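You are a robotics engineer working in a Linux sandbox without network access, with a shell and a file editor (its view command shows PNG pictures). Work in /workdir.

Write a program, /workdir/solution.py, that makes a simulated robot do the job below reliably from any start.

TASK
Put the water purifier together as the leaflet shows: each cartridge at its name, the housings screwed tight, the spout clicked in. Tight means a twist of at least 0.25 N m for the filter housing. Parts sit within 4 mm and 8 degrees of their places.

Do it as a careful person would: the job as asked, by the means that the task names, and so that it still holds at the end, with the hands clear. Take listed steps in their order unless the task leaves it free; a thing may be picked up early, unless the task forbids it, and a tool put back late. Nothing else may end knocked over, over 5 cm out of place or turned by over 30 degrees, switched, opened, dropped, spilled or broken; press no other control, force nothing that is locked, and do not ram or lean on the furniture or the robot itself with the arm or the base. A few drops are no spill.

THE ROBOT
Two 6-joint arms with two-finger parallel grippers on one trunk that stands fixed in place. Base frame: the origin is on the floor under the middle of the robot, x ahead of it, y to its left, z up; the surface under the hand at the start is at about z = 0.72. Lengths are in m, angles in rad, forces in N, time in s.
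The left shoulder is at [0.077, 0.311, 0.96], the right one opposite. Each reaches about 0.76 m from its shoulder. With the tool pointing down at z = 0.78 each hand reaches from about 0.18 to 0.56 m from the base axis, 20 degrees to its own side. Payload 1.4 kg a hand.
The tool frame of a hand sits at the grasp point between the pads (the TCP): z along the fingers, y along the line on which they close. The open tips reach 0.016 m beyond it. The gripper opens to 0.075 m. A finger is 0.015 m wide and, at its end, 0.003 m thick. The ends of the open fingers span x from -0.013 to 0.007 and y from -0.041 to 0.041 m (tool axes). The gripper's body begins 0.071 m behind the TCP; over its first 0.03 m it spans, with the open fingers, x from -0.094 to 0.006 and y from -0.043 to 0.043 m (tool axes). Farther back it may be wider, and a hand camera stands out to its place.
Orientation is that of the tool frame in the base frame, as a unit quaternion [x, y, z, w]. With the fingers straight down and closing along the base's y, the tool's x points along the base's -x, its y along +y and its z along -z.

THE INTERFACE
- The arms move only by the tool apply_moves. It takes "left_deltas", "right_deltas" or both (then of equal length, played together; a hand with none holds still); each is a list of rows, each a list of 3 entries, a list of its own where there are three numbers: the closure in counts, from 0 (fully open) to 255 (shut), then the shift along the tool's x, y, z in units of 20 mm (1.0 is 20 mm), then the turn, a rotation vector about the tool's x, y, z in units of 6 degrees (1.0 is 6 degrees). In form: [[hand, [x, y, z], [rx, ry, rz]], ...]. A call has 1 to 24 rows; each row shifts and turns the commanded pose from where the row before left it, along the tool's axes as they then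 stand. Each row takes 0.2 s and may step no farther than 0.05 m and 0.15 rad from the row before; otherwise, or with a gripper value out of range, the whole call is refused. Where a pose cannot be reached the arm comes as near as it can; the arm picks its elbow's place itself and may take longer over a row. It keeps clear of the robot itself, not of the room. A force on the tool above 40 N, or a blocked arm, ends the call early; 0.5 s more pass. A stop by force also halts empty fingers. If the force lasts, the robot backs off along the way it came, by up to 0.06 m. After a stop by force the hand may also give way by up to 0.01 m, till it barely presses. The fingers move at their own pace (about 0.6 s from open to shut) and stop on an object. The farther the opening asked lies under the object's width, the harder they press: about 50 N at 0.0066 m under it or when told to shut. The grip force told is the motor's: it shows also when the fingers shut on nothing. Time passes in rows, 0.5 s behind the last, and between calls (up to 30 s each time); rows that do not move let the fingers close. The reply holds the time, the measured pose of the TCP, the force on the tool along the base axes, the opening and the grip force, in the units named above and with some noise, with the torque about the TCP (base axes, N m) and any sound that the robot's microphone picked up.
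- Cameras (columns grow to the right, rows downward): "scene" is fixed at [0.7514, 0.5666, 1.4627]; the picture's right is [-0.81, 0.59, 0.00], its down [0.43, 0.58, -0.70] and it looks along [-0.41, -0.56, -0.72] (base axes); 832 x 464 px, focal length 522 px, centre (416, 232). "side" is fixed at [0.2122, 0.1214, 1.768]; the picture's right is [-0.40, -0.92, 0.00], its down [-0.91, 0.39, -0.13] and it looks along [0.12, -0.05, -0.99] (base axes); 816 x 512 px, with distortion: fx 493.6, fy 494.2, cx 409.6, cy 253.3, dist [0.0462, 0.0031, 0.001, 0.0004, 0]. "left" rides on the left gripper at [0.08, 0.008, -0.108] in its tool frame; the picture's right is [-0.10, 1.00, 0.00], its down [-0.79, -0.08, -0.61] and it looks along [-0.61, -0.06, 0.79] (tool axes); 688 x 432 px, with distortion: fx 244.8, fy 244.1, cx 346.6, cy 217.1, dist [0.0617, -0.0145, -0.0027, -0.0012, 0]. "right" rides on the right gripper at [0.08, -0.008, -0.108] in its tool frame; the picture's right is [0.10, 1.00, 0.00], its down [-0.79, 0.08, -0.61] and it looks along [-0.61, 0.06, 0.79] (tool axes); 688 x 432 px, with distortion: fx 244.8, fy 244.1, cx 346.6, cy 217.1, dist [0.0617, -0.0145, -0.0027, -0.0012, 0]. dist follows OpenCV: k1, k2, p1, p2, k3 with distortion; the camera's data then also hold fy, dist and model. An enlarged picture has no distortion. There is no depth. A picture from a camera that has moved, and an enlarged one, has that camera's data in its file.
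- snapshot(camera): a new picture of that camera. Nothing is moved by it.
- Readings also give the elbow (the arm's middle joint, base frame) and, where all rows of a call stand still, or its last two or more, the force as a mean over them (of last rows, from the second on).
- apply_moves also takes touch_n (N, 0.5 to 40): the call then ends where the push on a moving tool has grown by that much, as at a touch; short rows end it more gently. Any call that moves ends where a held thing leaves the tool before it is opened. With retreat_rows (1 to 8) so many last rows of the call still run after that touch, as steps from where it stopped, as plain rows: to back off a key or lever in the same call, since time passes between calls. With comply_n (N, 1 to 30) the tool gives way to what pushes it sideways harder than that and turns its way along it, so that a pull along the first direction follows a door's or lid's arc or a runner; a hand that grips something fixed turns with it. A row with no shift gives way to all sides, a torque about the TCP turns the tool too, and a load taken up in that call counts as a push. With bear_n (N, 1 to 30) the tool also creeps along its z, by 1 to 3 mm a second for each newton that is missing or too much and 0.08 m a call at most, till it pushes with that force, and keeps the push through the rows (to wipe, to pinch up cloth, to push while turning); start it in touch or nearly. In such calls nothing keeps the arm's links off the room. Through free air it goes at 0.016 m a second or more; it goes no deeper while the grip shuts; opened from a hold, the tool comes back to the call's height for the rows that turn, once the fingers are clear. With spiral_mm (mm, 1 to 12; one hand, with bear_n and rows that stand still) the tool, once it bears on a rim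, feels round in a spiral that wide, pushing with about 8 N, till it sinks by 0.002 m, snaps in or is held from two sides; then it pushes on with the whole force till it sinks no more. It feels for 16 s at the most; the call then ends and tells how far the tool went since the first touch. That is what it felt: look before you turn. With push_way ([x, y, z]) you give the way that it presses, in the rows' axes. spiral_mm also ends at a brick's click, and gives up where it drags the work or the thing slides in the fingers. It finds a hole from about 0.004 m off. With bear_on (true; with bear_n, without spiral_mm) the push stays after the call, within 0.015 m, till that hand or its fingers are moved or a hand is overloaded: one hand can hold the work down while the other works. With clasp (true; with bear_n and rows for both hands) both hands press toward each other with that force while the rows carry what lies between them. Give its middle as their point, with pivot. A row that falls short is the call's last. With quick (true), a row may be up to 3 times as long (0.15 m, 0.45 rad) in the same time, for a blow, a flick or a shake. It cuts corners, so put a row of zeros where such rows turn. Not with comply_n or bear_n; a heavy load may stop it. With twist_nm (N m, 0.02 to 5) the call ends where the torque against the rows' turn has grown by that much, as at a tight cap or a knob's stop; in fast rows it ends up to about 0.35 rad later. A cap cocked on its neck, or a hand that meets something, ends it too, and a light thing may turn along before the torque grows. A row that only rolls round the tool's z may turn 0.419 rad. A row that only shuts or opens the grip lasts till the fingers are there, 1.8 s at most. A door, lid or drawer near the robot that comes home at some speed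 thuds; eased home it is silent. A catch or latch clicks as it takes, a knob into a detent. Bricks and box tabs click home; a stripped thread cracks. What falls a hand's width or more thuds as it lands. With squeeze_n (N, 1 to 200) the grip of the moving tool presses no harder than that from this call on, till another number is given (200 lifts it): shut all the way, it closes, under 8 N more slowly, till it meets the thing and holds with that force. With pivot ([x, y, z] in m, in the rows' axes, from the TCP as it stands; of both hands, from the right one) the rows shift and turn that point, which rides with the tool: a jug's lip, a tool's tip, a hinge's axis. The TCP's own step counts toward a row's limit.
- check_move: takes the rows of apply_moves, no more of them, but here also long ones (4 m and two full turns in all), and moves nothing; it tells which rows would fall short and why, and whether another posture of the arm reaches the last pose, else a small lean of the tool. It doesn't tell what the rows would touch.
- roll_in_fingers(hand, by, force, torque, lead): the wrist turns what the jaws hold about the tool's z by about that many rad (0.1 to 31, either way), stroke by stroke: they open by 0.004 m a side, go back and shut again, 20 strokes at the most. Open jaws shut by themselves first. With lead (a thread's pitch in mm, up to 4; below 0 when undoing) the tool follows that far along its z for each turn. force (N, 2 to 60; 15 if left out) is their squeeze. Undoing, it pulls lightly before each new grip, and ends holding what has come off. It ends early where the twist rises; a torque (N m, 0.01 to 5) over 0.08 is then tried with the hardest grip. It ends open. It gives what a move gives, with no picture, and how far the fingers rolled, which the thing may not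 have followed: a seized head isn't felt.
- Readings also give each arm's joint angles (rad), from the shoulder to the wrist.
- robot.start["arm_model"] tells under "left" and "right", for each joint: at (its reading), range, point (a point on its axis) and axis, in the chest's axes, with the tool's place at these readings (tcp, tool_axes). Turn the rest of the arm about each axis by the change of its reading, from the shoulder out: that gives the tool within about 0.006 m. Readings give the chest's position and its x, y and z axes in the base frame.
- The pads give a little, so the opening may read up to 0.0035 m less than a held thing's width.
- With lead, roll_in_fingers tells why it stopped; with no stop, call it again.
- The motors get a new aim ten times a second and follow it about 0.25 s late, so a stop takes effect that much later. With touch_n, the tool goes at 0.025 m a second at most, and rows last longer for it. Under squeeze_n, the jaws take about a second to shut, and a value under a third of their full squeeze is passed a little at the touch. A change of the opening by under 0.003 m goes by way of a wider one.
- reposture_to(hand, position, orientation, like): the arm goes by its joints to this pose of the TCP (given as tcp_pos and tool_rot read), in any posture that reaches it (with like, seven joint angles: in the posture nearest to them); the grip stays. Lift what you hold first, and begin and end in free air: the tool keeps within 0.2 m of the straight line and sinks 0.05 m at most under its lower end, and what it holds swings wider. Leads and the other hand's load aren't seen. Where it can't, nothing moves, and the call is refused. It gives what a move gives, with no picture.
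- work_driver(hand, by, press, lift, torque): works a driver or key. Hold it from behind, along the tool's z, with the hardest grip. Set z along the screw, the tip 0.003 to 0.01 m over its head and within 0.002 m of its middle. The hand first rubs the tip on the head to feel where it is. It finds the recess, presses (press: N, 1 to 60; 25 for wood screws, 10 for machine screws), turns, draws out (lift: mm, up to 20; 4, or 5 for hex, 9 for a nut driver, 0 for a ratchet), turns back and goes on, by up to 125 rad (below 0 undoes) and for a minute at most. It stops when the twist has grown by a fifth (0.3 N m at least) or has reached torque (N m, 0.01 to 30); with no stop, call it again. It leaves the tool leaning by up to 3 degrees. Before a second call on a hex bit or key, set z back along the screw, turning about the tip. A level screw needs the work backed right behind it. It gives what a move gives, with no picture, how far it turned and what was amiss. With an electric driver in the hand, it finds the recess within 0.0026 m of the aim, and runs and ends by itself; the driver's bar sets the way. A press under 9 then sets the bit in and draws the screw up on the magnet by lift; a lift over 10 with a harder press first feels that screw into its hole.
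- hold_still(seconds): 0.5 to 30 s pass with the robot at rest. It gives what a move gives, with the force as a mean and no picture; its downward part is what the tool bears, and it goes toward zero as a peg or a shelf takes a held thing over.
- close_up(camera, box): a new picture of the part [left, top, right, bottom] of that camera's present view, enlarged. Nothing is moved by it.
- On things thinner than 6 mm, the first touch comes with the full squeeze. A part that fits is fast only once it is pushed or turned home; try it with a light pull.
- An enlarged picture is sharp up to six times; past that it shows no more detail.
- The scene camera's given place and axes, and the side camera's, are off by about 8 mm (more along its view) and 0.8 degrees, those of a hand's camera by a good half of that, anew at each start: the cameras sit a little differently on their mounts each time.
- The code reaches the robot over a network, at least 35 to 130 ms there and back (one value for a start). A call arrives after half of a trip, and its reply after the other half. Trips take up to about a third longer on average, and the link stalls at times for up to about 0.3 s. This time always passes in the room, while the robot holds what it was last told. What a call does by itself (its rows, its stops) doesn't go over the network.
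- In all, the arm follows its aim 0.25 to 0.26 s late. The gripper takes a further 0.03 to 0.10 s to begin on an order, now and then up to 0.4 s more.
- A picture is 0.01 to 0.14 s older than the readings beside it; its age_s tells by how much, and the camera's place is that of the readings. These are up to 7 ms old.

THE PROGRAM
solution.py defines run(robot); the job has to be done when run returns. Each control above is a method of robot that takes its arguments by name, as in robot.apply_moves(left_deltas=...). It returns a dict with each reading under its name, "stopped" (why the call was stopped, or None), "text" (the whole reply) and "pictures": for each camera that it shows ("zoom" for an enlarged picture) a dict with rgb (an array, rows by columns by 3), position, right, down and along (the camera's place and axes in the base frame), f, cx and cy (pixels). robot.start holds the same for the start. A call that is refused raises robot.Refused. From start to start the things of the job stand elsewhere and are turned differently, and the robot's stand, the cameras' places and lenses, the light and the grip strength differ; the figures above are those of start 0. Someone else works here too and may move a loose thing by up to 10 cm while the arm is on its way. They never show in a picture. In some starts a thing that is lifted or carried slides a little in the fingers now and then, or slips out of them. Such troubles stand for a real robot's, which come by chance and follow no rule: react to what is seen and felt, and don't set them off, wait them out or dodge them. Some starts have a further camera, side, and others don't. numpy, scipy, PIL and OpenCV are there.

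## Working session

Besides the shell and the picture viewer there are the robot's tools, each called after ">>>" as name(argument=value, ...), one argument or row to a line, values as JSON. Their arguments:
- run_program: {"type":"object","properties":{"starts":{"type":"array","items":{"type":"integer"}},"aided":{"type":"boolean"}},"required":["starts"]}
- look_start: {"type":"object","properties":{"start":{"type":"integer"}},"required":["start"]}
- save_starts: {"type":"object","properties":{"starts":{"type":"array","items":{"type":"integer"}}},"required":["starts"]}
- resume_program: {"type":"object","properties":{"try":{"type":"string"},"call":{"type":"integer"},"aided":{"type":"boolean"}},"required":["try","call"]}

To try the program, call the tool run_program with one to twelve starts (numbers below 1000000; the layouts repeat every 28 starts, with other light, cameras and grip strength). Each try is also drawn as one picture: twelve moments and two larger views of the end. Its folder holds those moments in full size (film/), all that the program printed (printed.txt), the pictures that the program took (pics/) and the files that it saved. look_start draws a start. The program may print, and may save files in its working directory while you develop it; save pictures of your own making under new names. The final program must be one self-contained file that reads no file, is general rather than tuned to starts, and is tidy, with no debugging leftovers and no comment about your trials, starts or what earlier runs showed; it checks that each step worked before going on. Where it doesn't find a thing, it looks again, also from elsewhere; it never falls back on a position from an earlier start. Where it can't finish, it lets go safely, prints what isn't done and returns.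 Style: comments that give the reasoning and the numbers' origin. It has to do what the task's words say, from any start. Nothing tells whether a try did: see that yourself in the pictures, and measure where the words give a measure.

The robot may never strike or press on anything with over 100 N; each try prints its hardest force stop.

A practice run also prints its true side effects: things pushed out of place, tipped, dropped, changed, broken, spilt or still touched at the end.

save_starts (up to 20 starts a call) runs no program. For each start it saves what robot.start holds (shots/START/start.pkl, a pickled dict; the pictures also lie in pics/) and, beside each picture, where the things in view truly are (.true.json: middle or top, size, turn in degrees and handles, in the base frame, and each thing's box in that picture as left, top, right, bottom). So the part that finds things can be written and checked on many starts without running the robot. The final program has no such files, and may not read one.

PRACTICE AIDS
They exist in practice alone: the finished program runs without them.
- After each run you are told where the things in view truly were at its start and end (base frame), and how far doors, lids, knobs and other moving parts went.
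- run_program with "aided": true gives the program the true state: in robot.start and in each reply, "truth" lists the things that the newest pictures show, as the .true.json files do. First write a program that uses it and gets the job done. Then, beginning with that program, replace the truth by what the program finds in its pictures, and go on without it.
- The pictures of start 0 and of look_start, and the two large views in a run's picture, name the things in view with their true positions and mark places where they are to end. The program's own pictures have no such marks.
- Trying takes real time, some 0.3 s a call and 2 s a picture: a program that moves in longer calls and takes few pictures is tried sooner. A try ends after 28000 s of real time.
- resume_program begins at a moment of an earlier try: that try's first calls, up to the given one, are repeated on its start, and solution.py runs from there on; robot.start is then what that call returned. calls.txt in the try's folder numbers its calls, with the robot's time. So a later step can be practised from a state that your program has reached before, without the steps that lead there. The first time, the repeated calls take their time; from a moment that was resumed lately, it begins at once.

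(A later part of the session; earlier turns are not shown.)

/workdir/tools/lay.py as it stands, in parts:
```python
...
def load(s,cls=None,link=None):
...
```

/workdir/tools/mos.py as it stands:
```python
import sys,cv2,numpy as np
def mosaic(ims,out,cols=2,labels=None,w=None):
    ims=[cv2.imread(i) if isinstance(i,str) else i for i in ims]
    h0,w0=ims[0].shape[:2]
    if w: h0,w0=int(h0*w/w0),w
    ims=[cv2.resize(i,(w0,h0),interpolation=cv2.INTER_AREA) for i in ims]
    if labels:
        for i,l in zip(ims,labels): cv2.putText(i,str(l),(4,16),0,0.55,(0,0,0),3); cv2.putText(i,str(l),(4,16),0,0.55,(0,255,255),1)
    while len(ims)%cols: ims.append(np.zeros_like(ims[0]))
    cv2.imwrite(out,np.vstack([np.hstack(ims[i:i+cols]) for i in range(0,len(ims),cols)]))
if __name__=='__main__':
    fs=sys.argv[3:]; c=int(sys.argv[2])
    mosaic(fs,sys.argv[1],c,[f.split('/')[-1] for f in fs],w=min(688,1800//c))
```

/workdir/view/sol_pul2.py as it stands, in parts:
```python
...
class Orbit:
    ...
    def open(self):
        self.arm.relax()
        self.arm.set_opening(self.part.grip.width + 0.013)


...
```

```bash
cd /workdir; grep -h -o '"heard": "[^"]*"\|heard[^|]*' runs/02*/calls.txt 2>/dev/null | sort | uniq -c | sort -rn | head; for d in runs/02[4-8]_start*; do if grep -q "TIGHT?" $d/notes.txt 2>/dev/null; then echo $d; grep "TIGHT?\|STROKE.*True" $d/notes.txt | cut -c1-100 | head -12; fi; done | head -90
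```

```text
runs/026_start5
604 STROKE 1094 True
609 TIGHT? 0.04 -0.1946 0.06 [ 0.05 -0.03  0.36] 0.051
610 TIGHT? 0.06 -0.4122 0.06 [ 0.12 -0.13  0.51] 0.051
749 STROKE 30 True
753 TIGHT? 0.04 0.01018 0.07 [ 0.01 -0.06 -0.01] 0.05
754 TIGHT? 0.06 -0.1833 0.07 [0.01 0.02 0.07] 0.05
755 TIGHT? 0.08 -1.383 0.07 [0.   0.03 0.1 ] 0.0499
756 TIGHT? 0.1 -2.556 0.07 [-0.02  0.06  0.09] 0.0499
757 TIGHT? 0.12 -3.357 0.07 [0.08 0.42 0.09] 0.0499
758 TIGHT? 0.14 -4.442 0.07 [0.   0.27 0.08] 0.0499
775 STROKE 315.6 True
779 TIGHT? 0.04 -0.03314 0.08 [ 0.01 -0.06 -0.02] 0.05
runs/026_start6
405 STROKE 1091 True
410 TIGHT? 0.04 -0.1524 0.09 [-0.16  0.32  0.33] 0.0505
411 TIGHT? 0.06 -0.309 0.09 [-0.12  0.26  0.6 ] 0.0505
522 STROKE 1067 True
527 TIGHT? 0.04 -0.5208 0.08 [-0.12 -0.21  0.11] 0.0502
528 TIGHT? 0.06 -1.92 0.08 [-0.07 -0.15  0.1 ] 0.0502
529 TIGHT? 0.08 -2.748 0.08 [-0.2  -0.21  0.08] 0.0502
530 TIGHT? 0.1 -4.27 0.08 [-0.14 -0.11  0.14] 0.0502
531 TIGHT? 0.12 -5.09 0.08 [-0.18 -0.1   0.11] 0.0502
532 TIGHT? 0.14 -6.416 0.08 [-0.24 -0.18  0.1 ] 0.0502
539 STROKE 1097 True
543 TIGHT? 0.04 -0.2415 0.03 [0.01 0.14 0.33] 0.05
runs/028_start0
125 STROKE 1078 True
130 TIGHT? 0.04 -1.671 0.01 [ 0.73 -0.57  0.22] 0.05
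131 TIGHT? 0.06 -3.039 0.01 [ 0.58 -0.45  0.22] 0.05
132 TIGHT? 0.08 -2.965 0.01 [ 0.36 -0.17  0.38] 0.05
133 TIGHT? 0.1 -3.962 0.01 [0.14 0.02 0.39] 0.05
134 TIGHT? 0.12 -5.075 0.01 [0.05 0.08 0.37] 0.05
135 TIGHT? 0.14 -7.786 0.01 [ 0.53 -0.59  0.2 ] 0.05
142 STROKE 1090 True
146 TIGHT? 0.04 -1.496 0 [ 0.51 -0.8   0.25] 0.0496
147 TIGHT? 0.06 -2.386 0 [ 0.05 -0.22  0.4 ] 0.0496
runs/028_start5
115 STROKE 1078 True
120 TIGHT? 0.04 -0.2112 0.07 [-0.12 -0.01  0.4 ] 0.0499
121 TIGHT? 0.06 -1.211 0.07 [-0.17 -0.08  0.45] 0.0499
122 TIGHT? 0.08 -2.802 0.07 [-0.46 -0.45  0.43] 0.0499
123 TIGHT? 0.1 -4.208 0.07 [-0.4  -0.56  0.42] 0.0499
124 TIGHT? 0.12 -4.595 0.07 [-0.22 -0.13  0.42] 0.0499
125 TIGHT? 0.14 -5.6 0.07 [-0.02  0.02  0.39] 0.0499
132 STROKE 1090 True
136 TIGHT? 0.04 -0.5437 0.07 [-0.13 -0.32  0.4 ] 0.05
137 TIGHT? 0.06 -0.9271 0.07 [-0.05 -0.27  0.52] 0.05
```

```bash
cd /workdir; cat tools/harness.py | head -70; cat tools/calls.py
```

```text
# ---- development harness (not part of the final program)
import pickle as _pk, time as _tm, io as _io, os as _os
np.set_printoptions(precision=2,suppress=True,linewidth=200)
def _strip(r):
    r=dict(r)
    if r.get('pictures'): r['pictures']={k:{a:b for a,b in c.items() if a!='rgb'} for k,c in r['pictures'].items()}
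    return r
_REC=[None]; _NOTES=[]; _FITS=[]
class Rec:
    def __init__(s,robot,skip=0):
        s._r=robot; s.start=robot.start; s.Refused=robot.Refused; s.log=[None]*skip+[dict(n=skip,name='start',res=_strip(robot.start))]; s.t0=_tm.time(); _REC[0]=s
    def __getattr__(s,name):
        if name.startswith('_'): raise AttributeError(name)
        def f(**k):
            t=_tm.time()
            try: r=getattr(s._r,name)(**k)
            except s.Refused as e:
                s.log.append(dict(n=len(s.log),name=name,args=k,refused=str(e))); raise
            s.log.append(dict(n=len(s.log),name=name,args=k,res=_strip(r),wall=_tm.time()-t,t=t-s.t0))
            if r.get('stopped'): note('STOPPED',name,r['stopped'])
            if 'heard' in r.get('text','') or 'sound' in r.get('text',''): note('SOUND',[l for l in r['text'].split('\n') if 'heard' in l or 'sound' in l])
            return r
        return f
    def save(s):
        _pk.dump(s.log,open('log.pkl','wb')); _pk.dump(_FITS,open('fits.pkl','wb')); note('wall',round(_tm.time()-s.t0),'robot',round(sum(l.get('wall',0) for l in s.log if l)))
        open('notes.txt','w').write('\n'.join(_NOTES)+'\n')
def _fmt(a):
    if isinstance(a,(tuple,list)): return '('+' '.join(map(_fmt,a))+')'
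    if isinstance(a,(float,np.floating)): return '%.4g'%a
    if isinstance(a,np.ndarray): return np.array2string(a,precision=3 if abs(a).max(initial=0)<1 else 1,suppress_small=True).replace('\n','')
    return str(a)
def note(*a,view=None,shape=None,at=None,screens=()):
    n=len(_REC[0].log)-1 if _REC[0] else 0
    _NOTES.append('%d '%n+' '.join(map(_fmt,a)))
    if not _REC[0]: print(_NOTES[-1])
    if view is not None and _REC[0]:
        if not hasattr(view,'dbg'): view.dbg=view.rgb[...,::-1].copy(); view.dbgn=n
        own,px,ac,st=view.outline(shape,at,screens); _FITS.append((n,_NOTES[-1],at))
        if len(px):
            off,ok=view.find_edges(px,ac,st,2); ok&=abs(off)<1.2
            for p,k in zip(px,ok): cv2.circle(view.dbg,tuple((p*8).round().astype(int).tolist()),8,(0,255,0) if k else (255,0,255),-1,cv2.LINE_AA,3)
        cv2.imwrite('fit_%04d.jpg'%view.dbgn,view.dbg)
def _named(): return {k:v for k,v in globals().items() if isinstance(v,type) and v.__module__==Rec.__module__ or isinstance(v,(Lathe,Base,Grip))}|{'C'+k:v for k,v in CARTRIDGES.items()}
def checkpoint(job,name):
    names={id(v):k for k,v in _named().items()}; link=job.link
    class P(_pk.Pickler):
        def persistent_id(s,o):
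            if o is link: return 'LINK'
            if isinstance(o,np.ndarray) and o.size>50000: return 'NONE'
            return names.get(id(o))
    n=len(_REC[0].log)-1
    with open('ck_%s.pkl'%name,'wb') as f: P(f).dump((job,n))
    note('CHECKPOINT',name,n)
def restore(path,robot):
    link=Link(robot); named=_named()|{'LINK':link,'NONE':None}
    class U(_pk.Unpickler):
        def persistent_load(s,k): return named[k]
    job,n=U(open(path,'rb')).load(); link.robot=Rec(robot,n) if hasattr(robot,'apply_moves') else robot
    return job
import pickle,sys,numpy as np
np.set_printoptions(precision=1,suppress=True,linewidth=200)
L=pickle.load(open(f'/workdir/runs/{sys.argv[1]}/log.pkl','rb'))
for l in L[int(sys.argv[2]):int(sys.argv[3])+1]:
    a=l.get('args',{}); r=l.get('res',{}); h=a.get('hand') or a.get('camera') or ('left' if 'left_deltas' in a else 'right')
    if l['name']=='close_up': print(l['n'],'pic',h); continue
    rows=a.get(h+'_deltas',[])
    print(l['n'],l['name'][:5],h,len(rows),rows[-1][0] if rows else '',{k:v for k,v in a.items() if k in('quick','squeeze_n')} or '',np.array(r[h+'_tcp_pos'])*1e3,'F',np.array(r[h+'_wrist_force']),'T',r[h+'_torque'],round(r[h+'_opening']*1e3,1),r.get('heard') or '',(r.get('stopped') or '')[:60])
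```

```bash
cd /workdir; cat src/60_room.py; ls shots | tr '\n' ' '; grep -h SOUND runs/02*/notes.txt | cut -d' ' -f3- | cut -c1-120 | sort | uniq -c | sort -rn | head
```

```text
# ---------------------------------------------------------------- keeping clear
# The arm and what it holds are balls (x, y, z, radius); the room is made of blocks.

# y is how far a finger's outer face lies from its pad.
FINGER_BALLS = np.array([[0.002, 0.003, 0.0115, 0.0042], [-0.002, 0.004, 0.004, 0.008], [-0.005, 0.007, -0.008, 0.011],
                         [-0.006, 0.014, -0.026, 0.012], [-0.025, 0.012, -0.026, 0.012], [-0.008, 0.028, -0.05, 0.016],
                         [-0.035, 0.028, -0.05, 0.016], [-0.066, 0.03, -0.064, 0.022]])
BODY_BALLS = np.array([[x, y * way, z, radius] for way in (-1, 1) for x, y, z, radius in (
    (-0.018, 0.022, -0.09, 0.026), (-0.07, 0.022, -0.09, 0.026), (-0.044, 0.032, -0.112, 0.034))]
    + [[-0.044, 0, -0.166, 0.038], [0.04, 0, -0.125, 0.022], [0.083, 0, -0.113, 0.024]])
WHOLE_HAND = np.array([[-0.02, 0, -0.03, 0.065], [-0.005, 0, -0.11, 0.1]])

# The robot's own platform, column and shoulders, with the margin at which check_move objects.
TRUNK = [block(upright(0, 0, 0), 0.172, 0.42, 0.5, 0.88), block(upright(0, 0, 0), 0.095, 0.14, 0.5, 1.6)] + [
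    block(upright(0.06, 0.3 * side, 0), 0, 0, 0.5, 1.025, 0.065) for side in SIDE.values()]


def hand_balls(opening):
    fingers = FINGER_BALLS.copy()
    fingers[:, 1] += opening / 2 - fingers[:, 3]
    return np.vstack([np.stack([fingers, fingers * [1, -1, 1, 1]], 1).reshape(-1, 4), BODY_BALLS])


def moved_balls(frame, balls):
    return np.column_stack([carry(frame, balls[:, :3]), balls[:, 3]])


def arm_balls(side, q, on_tool, chart=None):
    """Centres and radii of the balls on the tool, then of the forearm, for a stack of joint readings:
    where the chart has them, or else where the motors say."""
    tool, origins, _ = forward(side, q + chart.errors[side][OFFSETS] if chart else q)
    elbow, cuff = origins[..., 2:3, :], origins[..., 3:4, :]
    forearm = cuff + np.linspace(0, 0.8, 5)[:, None] * (elbow - cuff)
    if chart:
        tool, forearm = chart.tool(side, q), carry(chart.mount(side), forearm)
    return np.concatenate([carry(tool, on_tool[:, :3]), forearm], -2), np.append(on_tool[:, 3], [0.04] * 5)


def gaps(centres, radii, blocks, most=0.05):
    """Distance of each ball from the nearest block, up to most."""
    points = centres.reshape(-1, 3)
    least = np.full(len(points), most + np.max(radii))
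    low, high = points.min(0) - least[0], points.max(0) + least[0]
    for frame, (half_x, half_y, bottom, top, radius) in blocks:
        middle = carry(frame, Z * (bottom + top) / 2)
        extent = np.abs(frame[:3, :3]) @ [half_x + radius, half_y + radius, (top - bottom) / 2]
        if (middle + extent > low).all() and (middle - extent < high).all():
            x, y, z = np.abs((points - middle) @ frame[:3, :3]).T
            out = np.hypot(np.maximum(x - half_x, 0), np.maximum(y - half_y, 0)) - radius
            over = z - (top - bottom) / 2
            apart = np.where((out > 0) & (over > 0), np.hypot(out, over), np.maximum(out, over))
            least = np.minimum(least, apart)
    return np.minimum(least.reshape(centres.shape[:-1]) - radii, most)


def find_way(clearance, start, goal, margin=0.022):
    """Joint vectors that lead from start to goal with the margin kept, except close to both ends.

    Searches a random road map, and checks a road only when it lies on the shortest way.
    """
    levers = np.array([0.4, 0.4, 0.35, 0.25, 0.2, 0.08])
    ends = np.array([start, goal])
    at_ends = clearance(ends) - 0.003

    def clear(q):
        away = np.linalg.norm((q[:, None] - ends) * levers, axis=2)
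        return clearance(q) > np.minimum(margin, (at_ends + 0.15 * away).min(1))

    def passable(a, b):
        return clear(np.linspace(a, b, 3 + int(length((b - a) * levers) / 0.015))).all()

    if passable(start, goal):
        return [goal]
    dice = np.random.default_rng(0)
    for count, scatter in ((120, 0.2), (300, 0.4)):
        share = np.clip(dice.uniform(-0.4, 1.4, (count, 1)), 0, 1)
        # Leaning the shoulder back raises the hand, which is where the room is.
        nodes = start + share * (goal - start) + dice.normal(0, scatter, (count, 6)) - [0, 0.2, 0, 0, 0, 0]
        nodes = np.clip(nodes, LOW + 0.08, HIGH - 0.08)
        nodes = np.vstack([ends, nodes[clear(nodes)]])
        apart = np.linalg.norm((nodes[:, None] - nodes) * levers, axis=2)
        queue, reached = [(apart[0, k] + apart[k, 1], apart[0, k], k, [0]) for k in range(2, len(nodes))], {0}
        heapq.heapify(queue)
        for _ in range(8 * count):
            if not queue:
                break
            _, gone, node, before = heapq.heappop(queue)
            if node in reached or not passable(nodes[before[-1]], nodes[node]):
                continue
            if passable(nodes[node], goal):
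                return list(nodes[before[1:] + [node, 1]])
            reached.add(node)
            for k in np.argsort(apart[node] + apart[1] + 9 * np.isin(np.arange(len(nodes)), [1, *reached]))[:25]:
                # Each further corner counts as 5 cm of way.
                further = gone + apart[node, k] + 0.05
                heapq.heappush(queue, (further + apart[k, 1], further, k, before + [node]))
    raise Trouble("no clear way for the arm")


0 1 10 11 12 13 2 28 29 3 30 31 32 33 34 35 36 37 38 39 4 40 41 5 6 7 8 9       7 (heard: snap)
      3 (heard: pop)
```

```bash
cd /workdir; cat src/84_survey.py
```

```text
# ---------------------------------------------------------------- surveying the table

TOUR = np.array([(50, 0.33, -45), (0, 0.22, 0), (-5, 0.4, -65), (-40, 0.27, 0), (-35, 0.42, 70)])
LOOKOUTS = list(itertools.product(range(-60, 61, 15), (0.2, 0.27, 0.34, 0.41), range(-80, 81, 20)))


class Survey(Hands):
    """Finds the base and the parts by looking from above with both hands."""

    def tour(self):
        """Pictures from six lookouts of each hand; every tour takes somewhat different ones."""
        stops = list(TOUR + np.array([8, -0.015, 12]) * (0, 1, -1)[self.tours % 3])
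        views = []
        # The hands go opposite ways round, so that they never meet in the middle.
        for pair in zip(stops + [PARKED], stops[::-1] + [PARKED]):
            aims = {}
            for arm, stop in zip(self.arms, pair):
                # At the outset a hand may be low, with nothing known of what stands near it.
                path = [] if self.tours or views else [arm.q - [0, 0.17, 0, -0.1, 0, 0]]
                arm.ask_opening(FULL_OPENING)
                aims[arm] = arm.lead(path + [backward(arm.side, lookout(arm.side, *stop))], 0.04)
            self.link.play({arm: own + own[-1:] * 2 for arm, own in aims.items()})
            views += [self.picture(arm) for arm in self.arms]
        self.tours += 1
        return views

    def peer(self, points, earlier=()):
        """An enlarged picture of some points, from the lookout that is nearest and most unlike the earlier views."""
        middle = points.mean(0)
        sights = [unit(middle - self.chart.camera(view)[:3, 3]) for view in earlier]
        choices = []
        for arm in self.arms:
            lens, tools = self.lenses[arm], np.array([lookout(arm.side, *stop) for stop in LOOKOUTS])
            cameras = tools @ self.chart.on_hand(lens)
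            local = carry(inverse(cameras), points)
            # The fingers fill the lower half of the picture.
            outside = np.maximum(abs(lens.pixels(local) / lens.size - [0.5, 0.26]) - [0.33, 0.2], 0).sum(2).mean(1)
            sight = middle - cameras[:, :3, 3]
            unlike = np.min([np.full(len(tools), 0.7)] + [np.linalg.norm(unit(sight) - old, axis=1) for old in sights], 0)
            costs = np.linalg.norm(sight, axis=1) - 0.3 * unlike + 3 * outside
            costs[leeway(self.chart.joints(arm.side, tools)) < 0.1] = np.inf
            choices.append((costs.min(), arm, tools[costs.argmin()]))
        _, arm, tool = min(choices, key=lambda choice: choice[0])
        self.make_room(arm)
        self.travel(arm, tool)
        return self.picture(arm, widened(points, 0.03))

    def find_fingers(self, views):
        """The fingers show where each camera sits on its hand; in the mean of a tour only they are sharp."""
        for arm in self.arms:
            own = [view for view in views if view.arm is arm]
            mean, shape = copy.copy(own[0]), Fingers(own[0].opening)
            mean.rgb = np.uint8(np.exp(sum(LOG[view.rgb] for view in own) / len(own)) - 11.5)
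            sighting = mean.fit(shape, mean.slide(shape, inverse(mean.mount), 0.012, (), 14)[0], spread_of(0.005, 0.008))
            if sighting is None:
                raise Trouble("a hand camera does not show its fingers")
            self.chart.fingers[arm.side] = (own[0], sighting)
            for view in own:
                view.hide_hand(sighting.pose, 0.0015)

    def find_base(self, views):
        """Look for the base where it was, and else everywhere. Returns whether it was seen."""
        fitted = [part for part in self.parts if part.seat is not None]
        seen = self.base.mark and sum(self.observe(view, self.base) for view in views) > len(views) // 4
        if not seen:
            found = [(view, search_base(view, self.chart.camera(view), fitted)) for view in views]
            found = [(view, sighting, self.chart.camera(view) @ sighting.pose) for view, sighting in found if sighting]
            if not found:
                return False
            # A view of one end alone can get the base the wrong way round; the fullest one decides.
            best = max(found, key=lambda one: one[1].count)[2]
            self.base.mark = resting(BASE, best, 1)
            for view, sighting, at in found:
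                if at[:3, 0] @ best[:3, 0] > 0.9 and length((at - best)[:3, 3]) < 0.12:
                    self.chart.add(view, self.base.mark, sighting)
        self.chart.solve(3)
        return True

    def plainest(self, views, part, at, most):
        """The views that show a part at this pose largest, with a weight and the screens of each."""
        found = []
        for view in views:
            local = inverse(self.chart.camera(view)) @ at
            points = carry(local, part.shape.balls()[:, :3])
            found.append((view.shows(view.pixels(points)).mean() ** 2 * view.f / max(points[:, 2].mean(), 0.05), view, local))
        found.sort(key=lambda one: -one[0])
        return [(weight, view, self.screens(view, part, local)) for weight, view, local in found[:most] if weight > 300]

    def agreement(self, shown, part, at):
        """How well the part's outline meets edges in these views, from -1 to 1."""
        scores = [weight * view.slide(part.shape, inverse(self.chart.camera(view)) @ at, 0.012, screens)[1]
                  for weight, view, screens in shown]
        return sum(scores) / (sum(weight for weight, *_ in shown) + 200)

    def vacant(self, part, at):
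        balls = moved_balls(at, part.shape.balls())
        blocks = self.fixtures + [one for other, where in self.known(part) for one in other.shape.blocks(where)]
        return gaps(balls[:, :3], balls[:, 3], blocks).min() > -0.012

    def examine(self, views, part, poses):
        """Of these poses, the one that the views bear out best: the share of its outline that was
        found, a landmark for it, and the sightings."""
        shown = self.plainest(views, part, poses[0], 5)
        # A fit finds few of the chrome arch's edges, so the rough agreement tells the spout's heading better.
        tried, most = [], 1 if part is self.spout else 4
        unlike = 0.1 if part.shape is RING else 0.5
        for at in sorted(poses, key=lambda at: -self.agreement(shown[:5 - most // 2], part, at) - stands(at)):
            if len(tried) < most and all(length(difference(at, mark.pose)[:3]) > unlike for _, mark, _ in tried):
                mark = resting(part.shape, at, 0.006)
                fits = [(weight, view, self.sight_mark(view, part, mark)) for weight, view, _ in shown]
                share = sum(weight * fit.support for weight, _, fit in fits if fit) / (sum(one[0] for one in shown) + 1)
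                tried.append((share, mark, [(view, fit) for _, view, fit in fits if fit]))
        note("examine", part.name, [(one[0], len(one[2]), round(math.degrees(math.acos(min(1, one[1].pose[2, 2])))), round(math.degrees(heading(one[1].pose[:3, 0])))) for one in tried], len(shown), carry(poses[0], part.shape.middle), poses[0][:3, 2])
        # Most parts stand, so it takes clear evidence to believe that one has tipped over.
        return max(tried, key=lambda one: one[0] + 0.08 * stands(one[1].pose))

    def confirm(self, views, part, places):
        """Check a place by its edges, with closer looks while there is doubt."""
        at, close = places[0][1], []
        poses = part.rivals(at)
        poses += [other for _, other in places[1:4] if length((other - at)[:3, 3]) < 0.1 and abs(other[2, 2] - at[2, 2]) > 0.5]
        while True:
            share, mark, fits = self.examine(views + close, part, poses)
            # From afar other things pass for the chrome spout, and a standing plug for a tipped one.
            tricky = part is self.spout or part.shape is PLUG and not stands(mark.pose)
            enough = len(close) == 2 or len(fits) > 2 - len(close) and (close or not tricky)
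            if enough and share > (0.75, part.shape.plain - 0.1, 0.5)[len(close)]:
                part.mark = mark
                for view, fit in fits:
                    self.chart.add(view, mark, fit)
                return
            if len(close) == 2 or close and not any(view in close for view, _ in fits) and share < 0.3:
                return
            points = np.vstack([corners(part.shape, rival) for rival in part.rivals(mark.pose)[::4]])
            close.append(self.peer(points, close + [view for view, _ in fits[:2]]))

    def locate(self, views, votes, alike):
        """Find parts of one kind: colour says where they may be, edges confirm it."""
        kind = alike[0]
        places = [(score, at) for score, at in votes.candidates(kind.shape, kind.colour, kind.stances(24), 40)
                  if score > 0.25 and self.vacant(kind, at)]
        places = [(score + self.agreement(self.plainest(views, kind, at, 3), kind, at), at)
                  for score, at in places if score > 0.6 * places[0][0]]
        places.sort(key=lambda place: -place[0])
        for _ in range(len(alike) + 3):
            part = next((part for part in alike if not part.mark), None)
            places = [place for place in places if part and place[0] > 0.6 and self.vacant(part, place[1])]
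            if not places:
                break
            note("candidate", part.name, [place[0] for place in places[:4]])
            self.confirm(views, part, places)
            places = places[1:]
        self.chart.solve(2)

    def missing(self):
        return [part for part in self.parts if self.where(part) is None]

    def take_stock(self, views):
        """Find the leaflet, the parts that are missing and the bare table in these views."""
        # Each kind that is found improves the calibration for the fainter ones after it.
        for colours in (("red", "green", "black", "blue"), ("yellow", "white", "chrome")):
            votes = Votes(views, [self.chart.camera(view) for view in views])
            facing = [upright(0, 0, TABLE, yaw) for yaw in np.radians(np.arange(-120, -59, 3))]
            [(score, at)] = votes.candidates(LEAFLET, "ink", facing, 1)
            note("leaflet", score, at[:3, 3], heading(at[:3, 0]))
            self.fixtures = LEAFLET.blocks(at) if score > 0.5 else self.fixtures
            for colour in colours:
                alike = [part for part in self.missing() if part.colour == colour]
                if alike:
                    self.locate(views, votes, alike)
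        self.bare = votes.bare_table()

    def survey(self):
        """Find the base and all that lies about; with something missing, look again from elsewhere."""
        views = []
        for attempt in range(3):
            for arm in self.arms:
                if self.tours:
                    self.park(arm)
            fresh = self.tour()
            views += fresh
            if not self.chart.fingers:
                self.find_fingers(fresh)
            if not attempt:
                for part in self.parts:
                    part.mark = None
            if self.find_base(fresh):
                self.take_stock(views)
                if not self.missing():
                    break
        for view in views:
            view.forget()
        if not self.base.mark:
            raise Trouble("the base is not to be seen")
```

```bash
cd /workdir; ls shots/12/pics; python3 tools/mos.py view/a.png 2 shots/12/pics/*scene.png shots/7/pics/*scene.png shots/3/pics/*scene.png shots/10/pics/*scene.png; grep -h "STOPPED" runs/02[5-8]_start*/notes.txt | cut -c1-150 | head -20
```

```text
000_left.json
000_left.png
000_left.true.json
000_right.json
000_right.png
000_right.true.json
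000_scene.json
000_scene.png
000_scene.true.json
000_side.json
000_side.png
000_side.true.json
747 STOPPED apply_moves stopped in row 4 (left hand): the torque grew by the amount asked; the commanded pose is now the measured one
773 STOPPED apply_moves stopped in row 15 (left hand): the torque grew by the amount asked; the commanded pose is now the measured one
789 STOPPED apply_moves stopped in row 5 (left hand): the torque grew by the amount asked; the commanded pose is now the measured one
815 STOPPED apply_moves stopped in row 5 (left hand): the torque grew by the amount asked; the commanded pose is now the measured one
831 STOPPED apply_moves stopped in row 8 (left hand): the torque grew by the amount asked; the commanded pose is now the measured one
847 STOPPED apply_moves stopped in row 6 (left hand): the torque grew by the amount asked; the commanded pose is now the measured one
863 STOPPED apply_moves stopped in row 5 (left hand): the torque grew by the amount asked; the commanded pose is now the measured one
879 STOPPED apply_moves stopped in row 5 (left hand): the torque grew by the amount asked; the commanded pose is now the measured one
905 STOPPED apply_moves stopped in row 7 (left hand): the torque grew by the amount asked; the commanded pose is now the measured one
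921 STOPPED apply_moves stopped in row 6 (left hand): the torque grew by the amount asked; the commanded pose is now the measured one
937 STOPPED apply_moves stopped in row 5 (left hand): the torque grew by the amount asked; the commanded pose is now the measured one
953 STOPPED apply_moves stopped in row 5 (left hand): the torque grew by the amount asked; the commanded pose is now the measured one
969 STOPPED apply_moves stopped in row 5 (left hand): the torque grew by the amount asked; the commanded pose is now the measured one
985 STOPPED apply_moves stopped in row 6 (left hand): the torque grew by the amount asked; the commanded pose is now the measured one
1001 STOPPED apply_moves stopped in row 5 (left hand): the torque grew by the amount asked; the commanded pose is now the measured one
1017 STOPPED apply_moves stopped in row 5 (left hand): the torque grew by the amount asked; the commanded pose is now the measured one
1124 STOPPED apply_moves stopped in row 4 (left hand): the torque grew by the amount asked; the commanded pose is now the measured one
1150 STOPPED apply_moves stopped in row 4 (left hand): the torque grew by the amount asked; the commanded pose is now the measured one
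1166 STOPPED apply_moves stopped in row 8 (left hand): the torque grew by the amount asked; the commanded pose is now the measured one
1182 STOPPED apply_moves stopped in row 4 (left hand): the torque grew by the amount asked; the commanded pose is now the measured one
```

View /workdir/view/a.png

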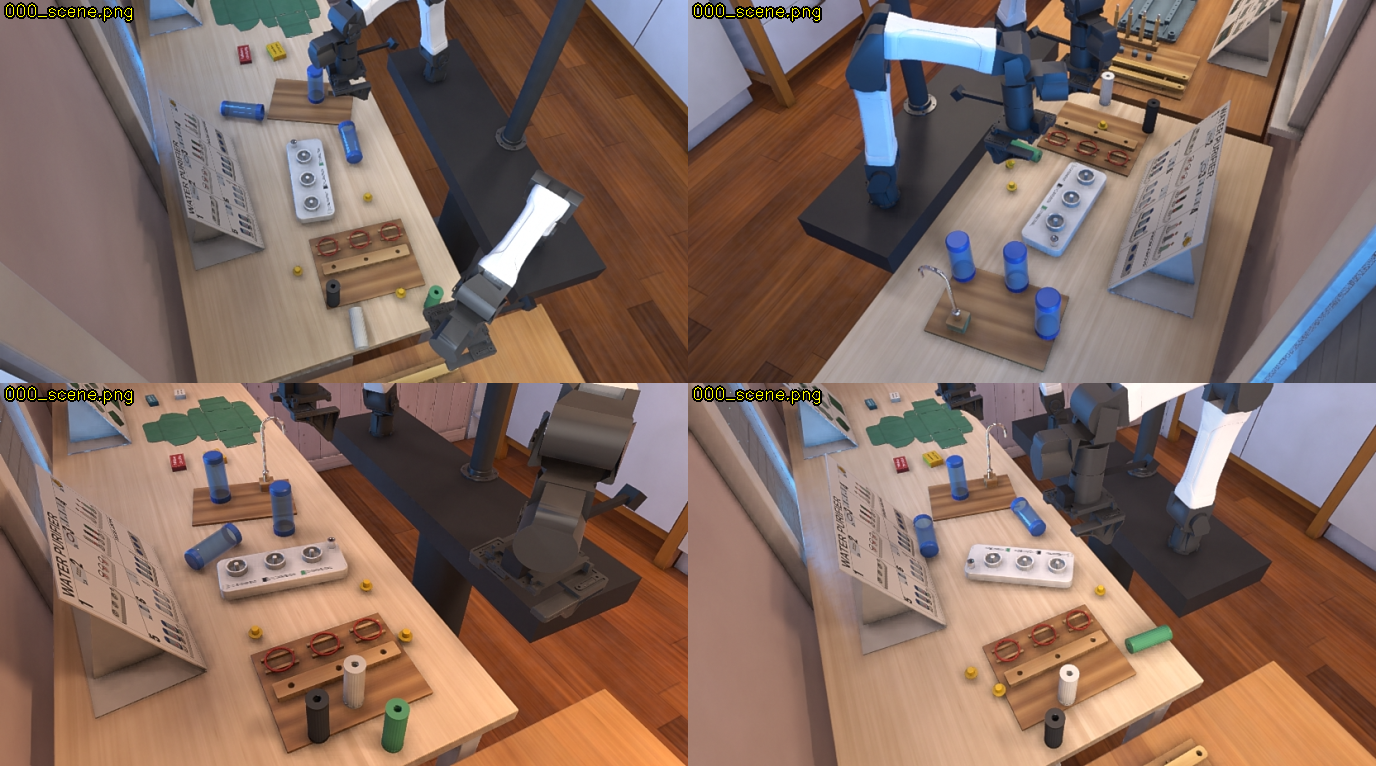

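```bash
cd /workdir; tail -22 runs/029_start10/notes.txt | cut -c1-200 | grep -v "^ " | head -20; python3 - <<'E'
import pickle,numpy as np
L=pickle.load(open('/workdir/runs/029_start10/log.pkl','rb'))
for l in L[-6:]:
    print(l['n'],l['name'],str(l.get('args'))[:300]); t=l.get('res',{}).get('text','')
    if 'out of reach' in t: print(t[:900])
E
grep -n "plain" src/20_shapes.py src/30_view.py
```

```text
<run_path>.Stopped: a pose was out of reach

149 wall 463 robot 362
144 apply_moves {'right_deltas': [[255, [-1.4231784845299633, 0.10163851598207763, -1.2260817786830358], [0.004887282467926029, -1.011961327684207, -0.05350068151699462]], [255, [1.9235344802437826, -0.07413499417488062, 1.434080304936769], [-0.008441527496291542, 1.2479377165064862, 0.07583496138569448]]], 'quick'
145 apply_moves {'right_deltas': [[255, [-0.8099286584678067, 0.008416423890858504, -0.06180528632537263], [0.0017516420296917977, -0.620887452267508, -0.04012536343594461]], [255, [0.6516083849646359, 0.012772495183761834, -0.13769909808639125], [-0.003508212020174956, 0.5204601323980564, 0.03167482014354229]]], '
146 apply_moves {'right_deltas': [[255, [-1.4475182218656901, 0.0779430853149965, -1.4385792329141889], [0.007036832559707006, -1.0639256957442274, -0.06472357894936755]], [255, [1.9086783291160203, -0.07930911057939943, 1.5140875335524995], [-0.008291523833992039, 1.2308749139936683, 0.07492661025644096]]], 'quick
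147 apply_moves {'right_deltas': [[255, [0.671291250304612, 0.17816564560434595, 0.726356106362086], [-0.32132115379822307, 0.481544854559519, 0.0372229771975667]], [255, [-1.1246517733692285, -0.16627675899413275, -1.2878492914879913], [0.32713907814874754, -0.8155691118891846, -0.0642226794751038]]], 'quick': Tru
time_s: 227.5
left_tcp_pos: [0.2968, 0.4199, 1.0092]
left_tool_rot: [-0.226, 0.974, 0.001, 0.03]
left_wrist_force: [0.8, -0.5, -0.2]
left_torque: [0.04, -0.03, -0.05]
left_opening: 0.0751
left_finger_force: 0.0
left_joint angles: [-0.473, 0.094, 0.0, 1.602, 1.388, 1.559, -0.017]
left_elbow: [0.1014, 0.3211, 1.2244]
right_tcp_pos: [0.5116, 0.0607, 0.9428]
right_tool_rot: [-0.323, 0.907, 0.115, 0.245]
right_wrist_force: [0.3, -0.7, 0.7]
right_torque: [0.02, -0.1, -0.05]
right_opening: 0.0067
right_finger_force: 51.3
right_joint angles: [0.656, 1.131, 0.0, 0.281, 1.185, 1.508, -0.009]
right_elbow: [0.2648, -0.1412, 1.0711]
right hand out of reach, approached as far as the arm can: row 1 (row 1: the arm can't take that pose from this posture; short by 0.009 m and 0.035 rad)
right joints allow a turn about the tool's z of: [2.094, -2.094]
chest position: [-0.0001, -0.0, 0.96]
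chest axes: [[1.
148 reposture_to {'hand': 'left', 'position': [0.2967701049525366, 0.4198659800811075, 1.0092381201446634], 'orientation': [np.float64(-0.22582786617096212), np.float64(0.9737238425678475), np.float64(0.0013142356792155794), 0.029358577273208633], 'like': [-0.47314921587157044, 0.09438103359617447, 0.0, 1.6019807988
149 reposture_to {'hand': 'right', 'position': [0.5067278776345022, 0.05684994115829618, 0.9268468488396646], 'orientation': [np.float64(-0.3236866296456521), np.float64(0.9130928613769431), np.float64(0.10792180160882842), 0.22325160028072297], 'like': [0.6558871746178555, 1.129766786531196, 0.0, 0.3330643474935789
src/20_shapes.py:80:    details those that show only in a close view. plain is the share of its edge points at which a
src/20_shapes.py:84:    bore, plain = 0.0, 0.85
src/20_shapes.py:163:    tube, arch, shank, tail, plain = 0.004, 0.028, 0.169, 0.012, 0.75
src/20_shapes.py:199:        # The chamfer on top of the sleeve is its plainest feature.
src/20_shapes.py:242:    middle, reach, plain = Z * top, 0.15, 0.85
```

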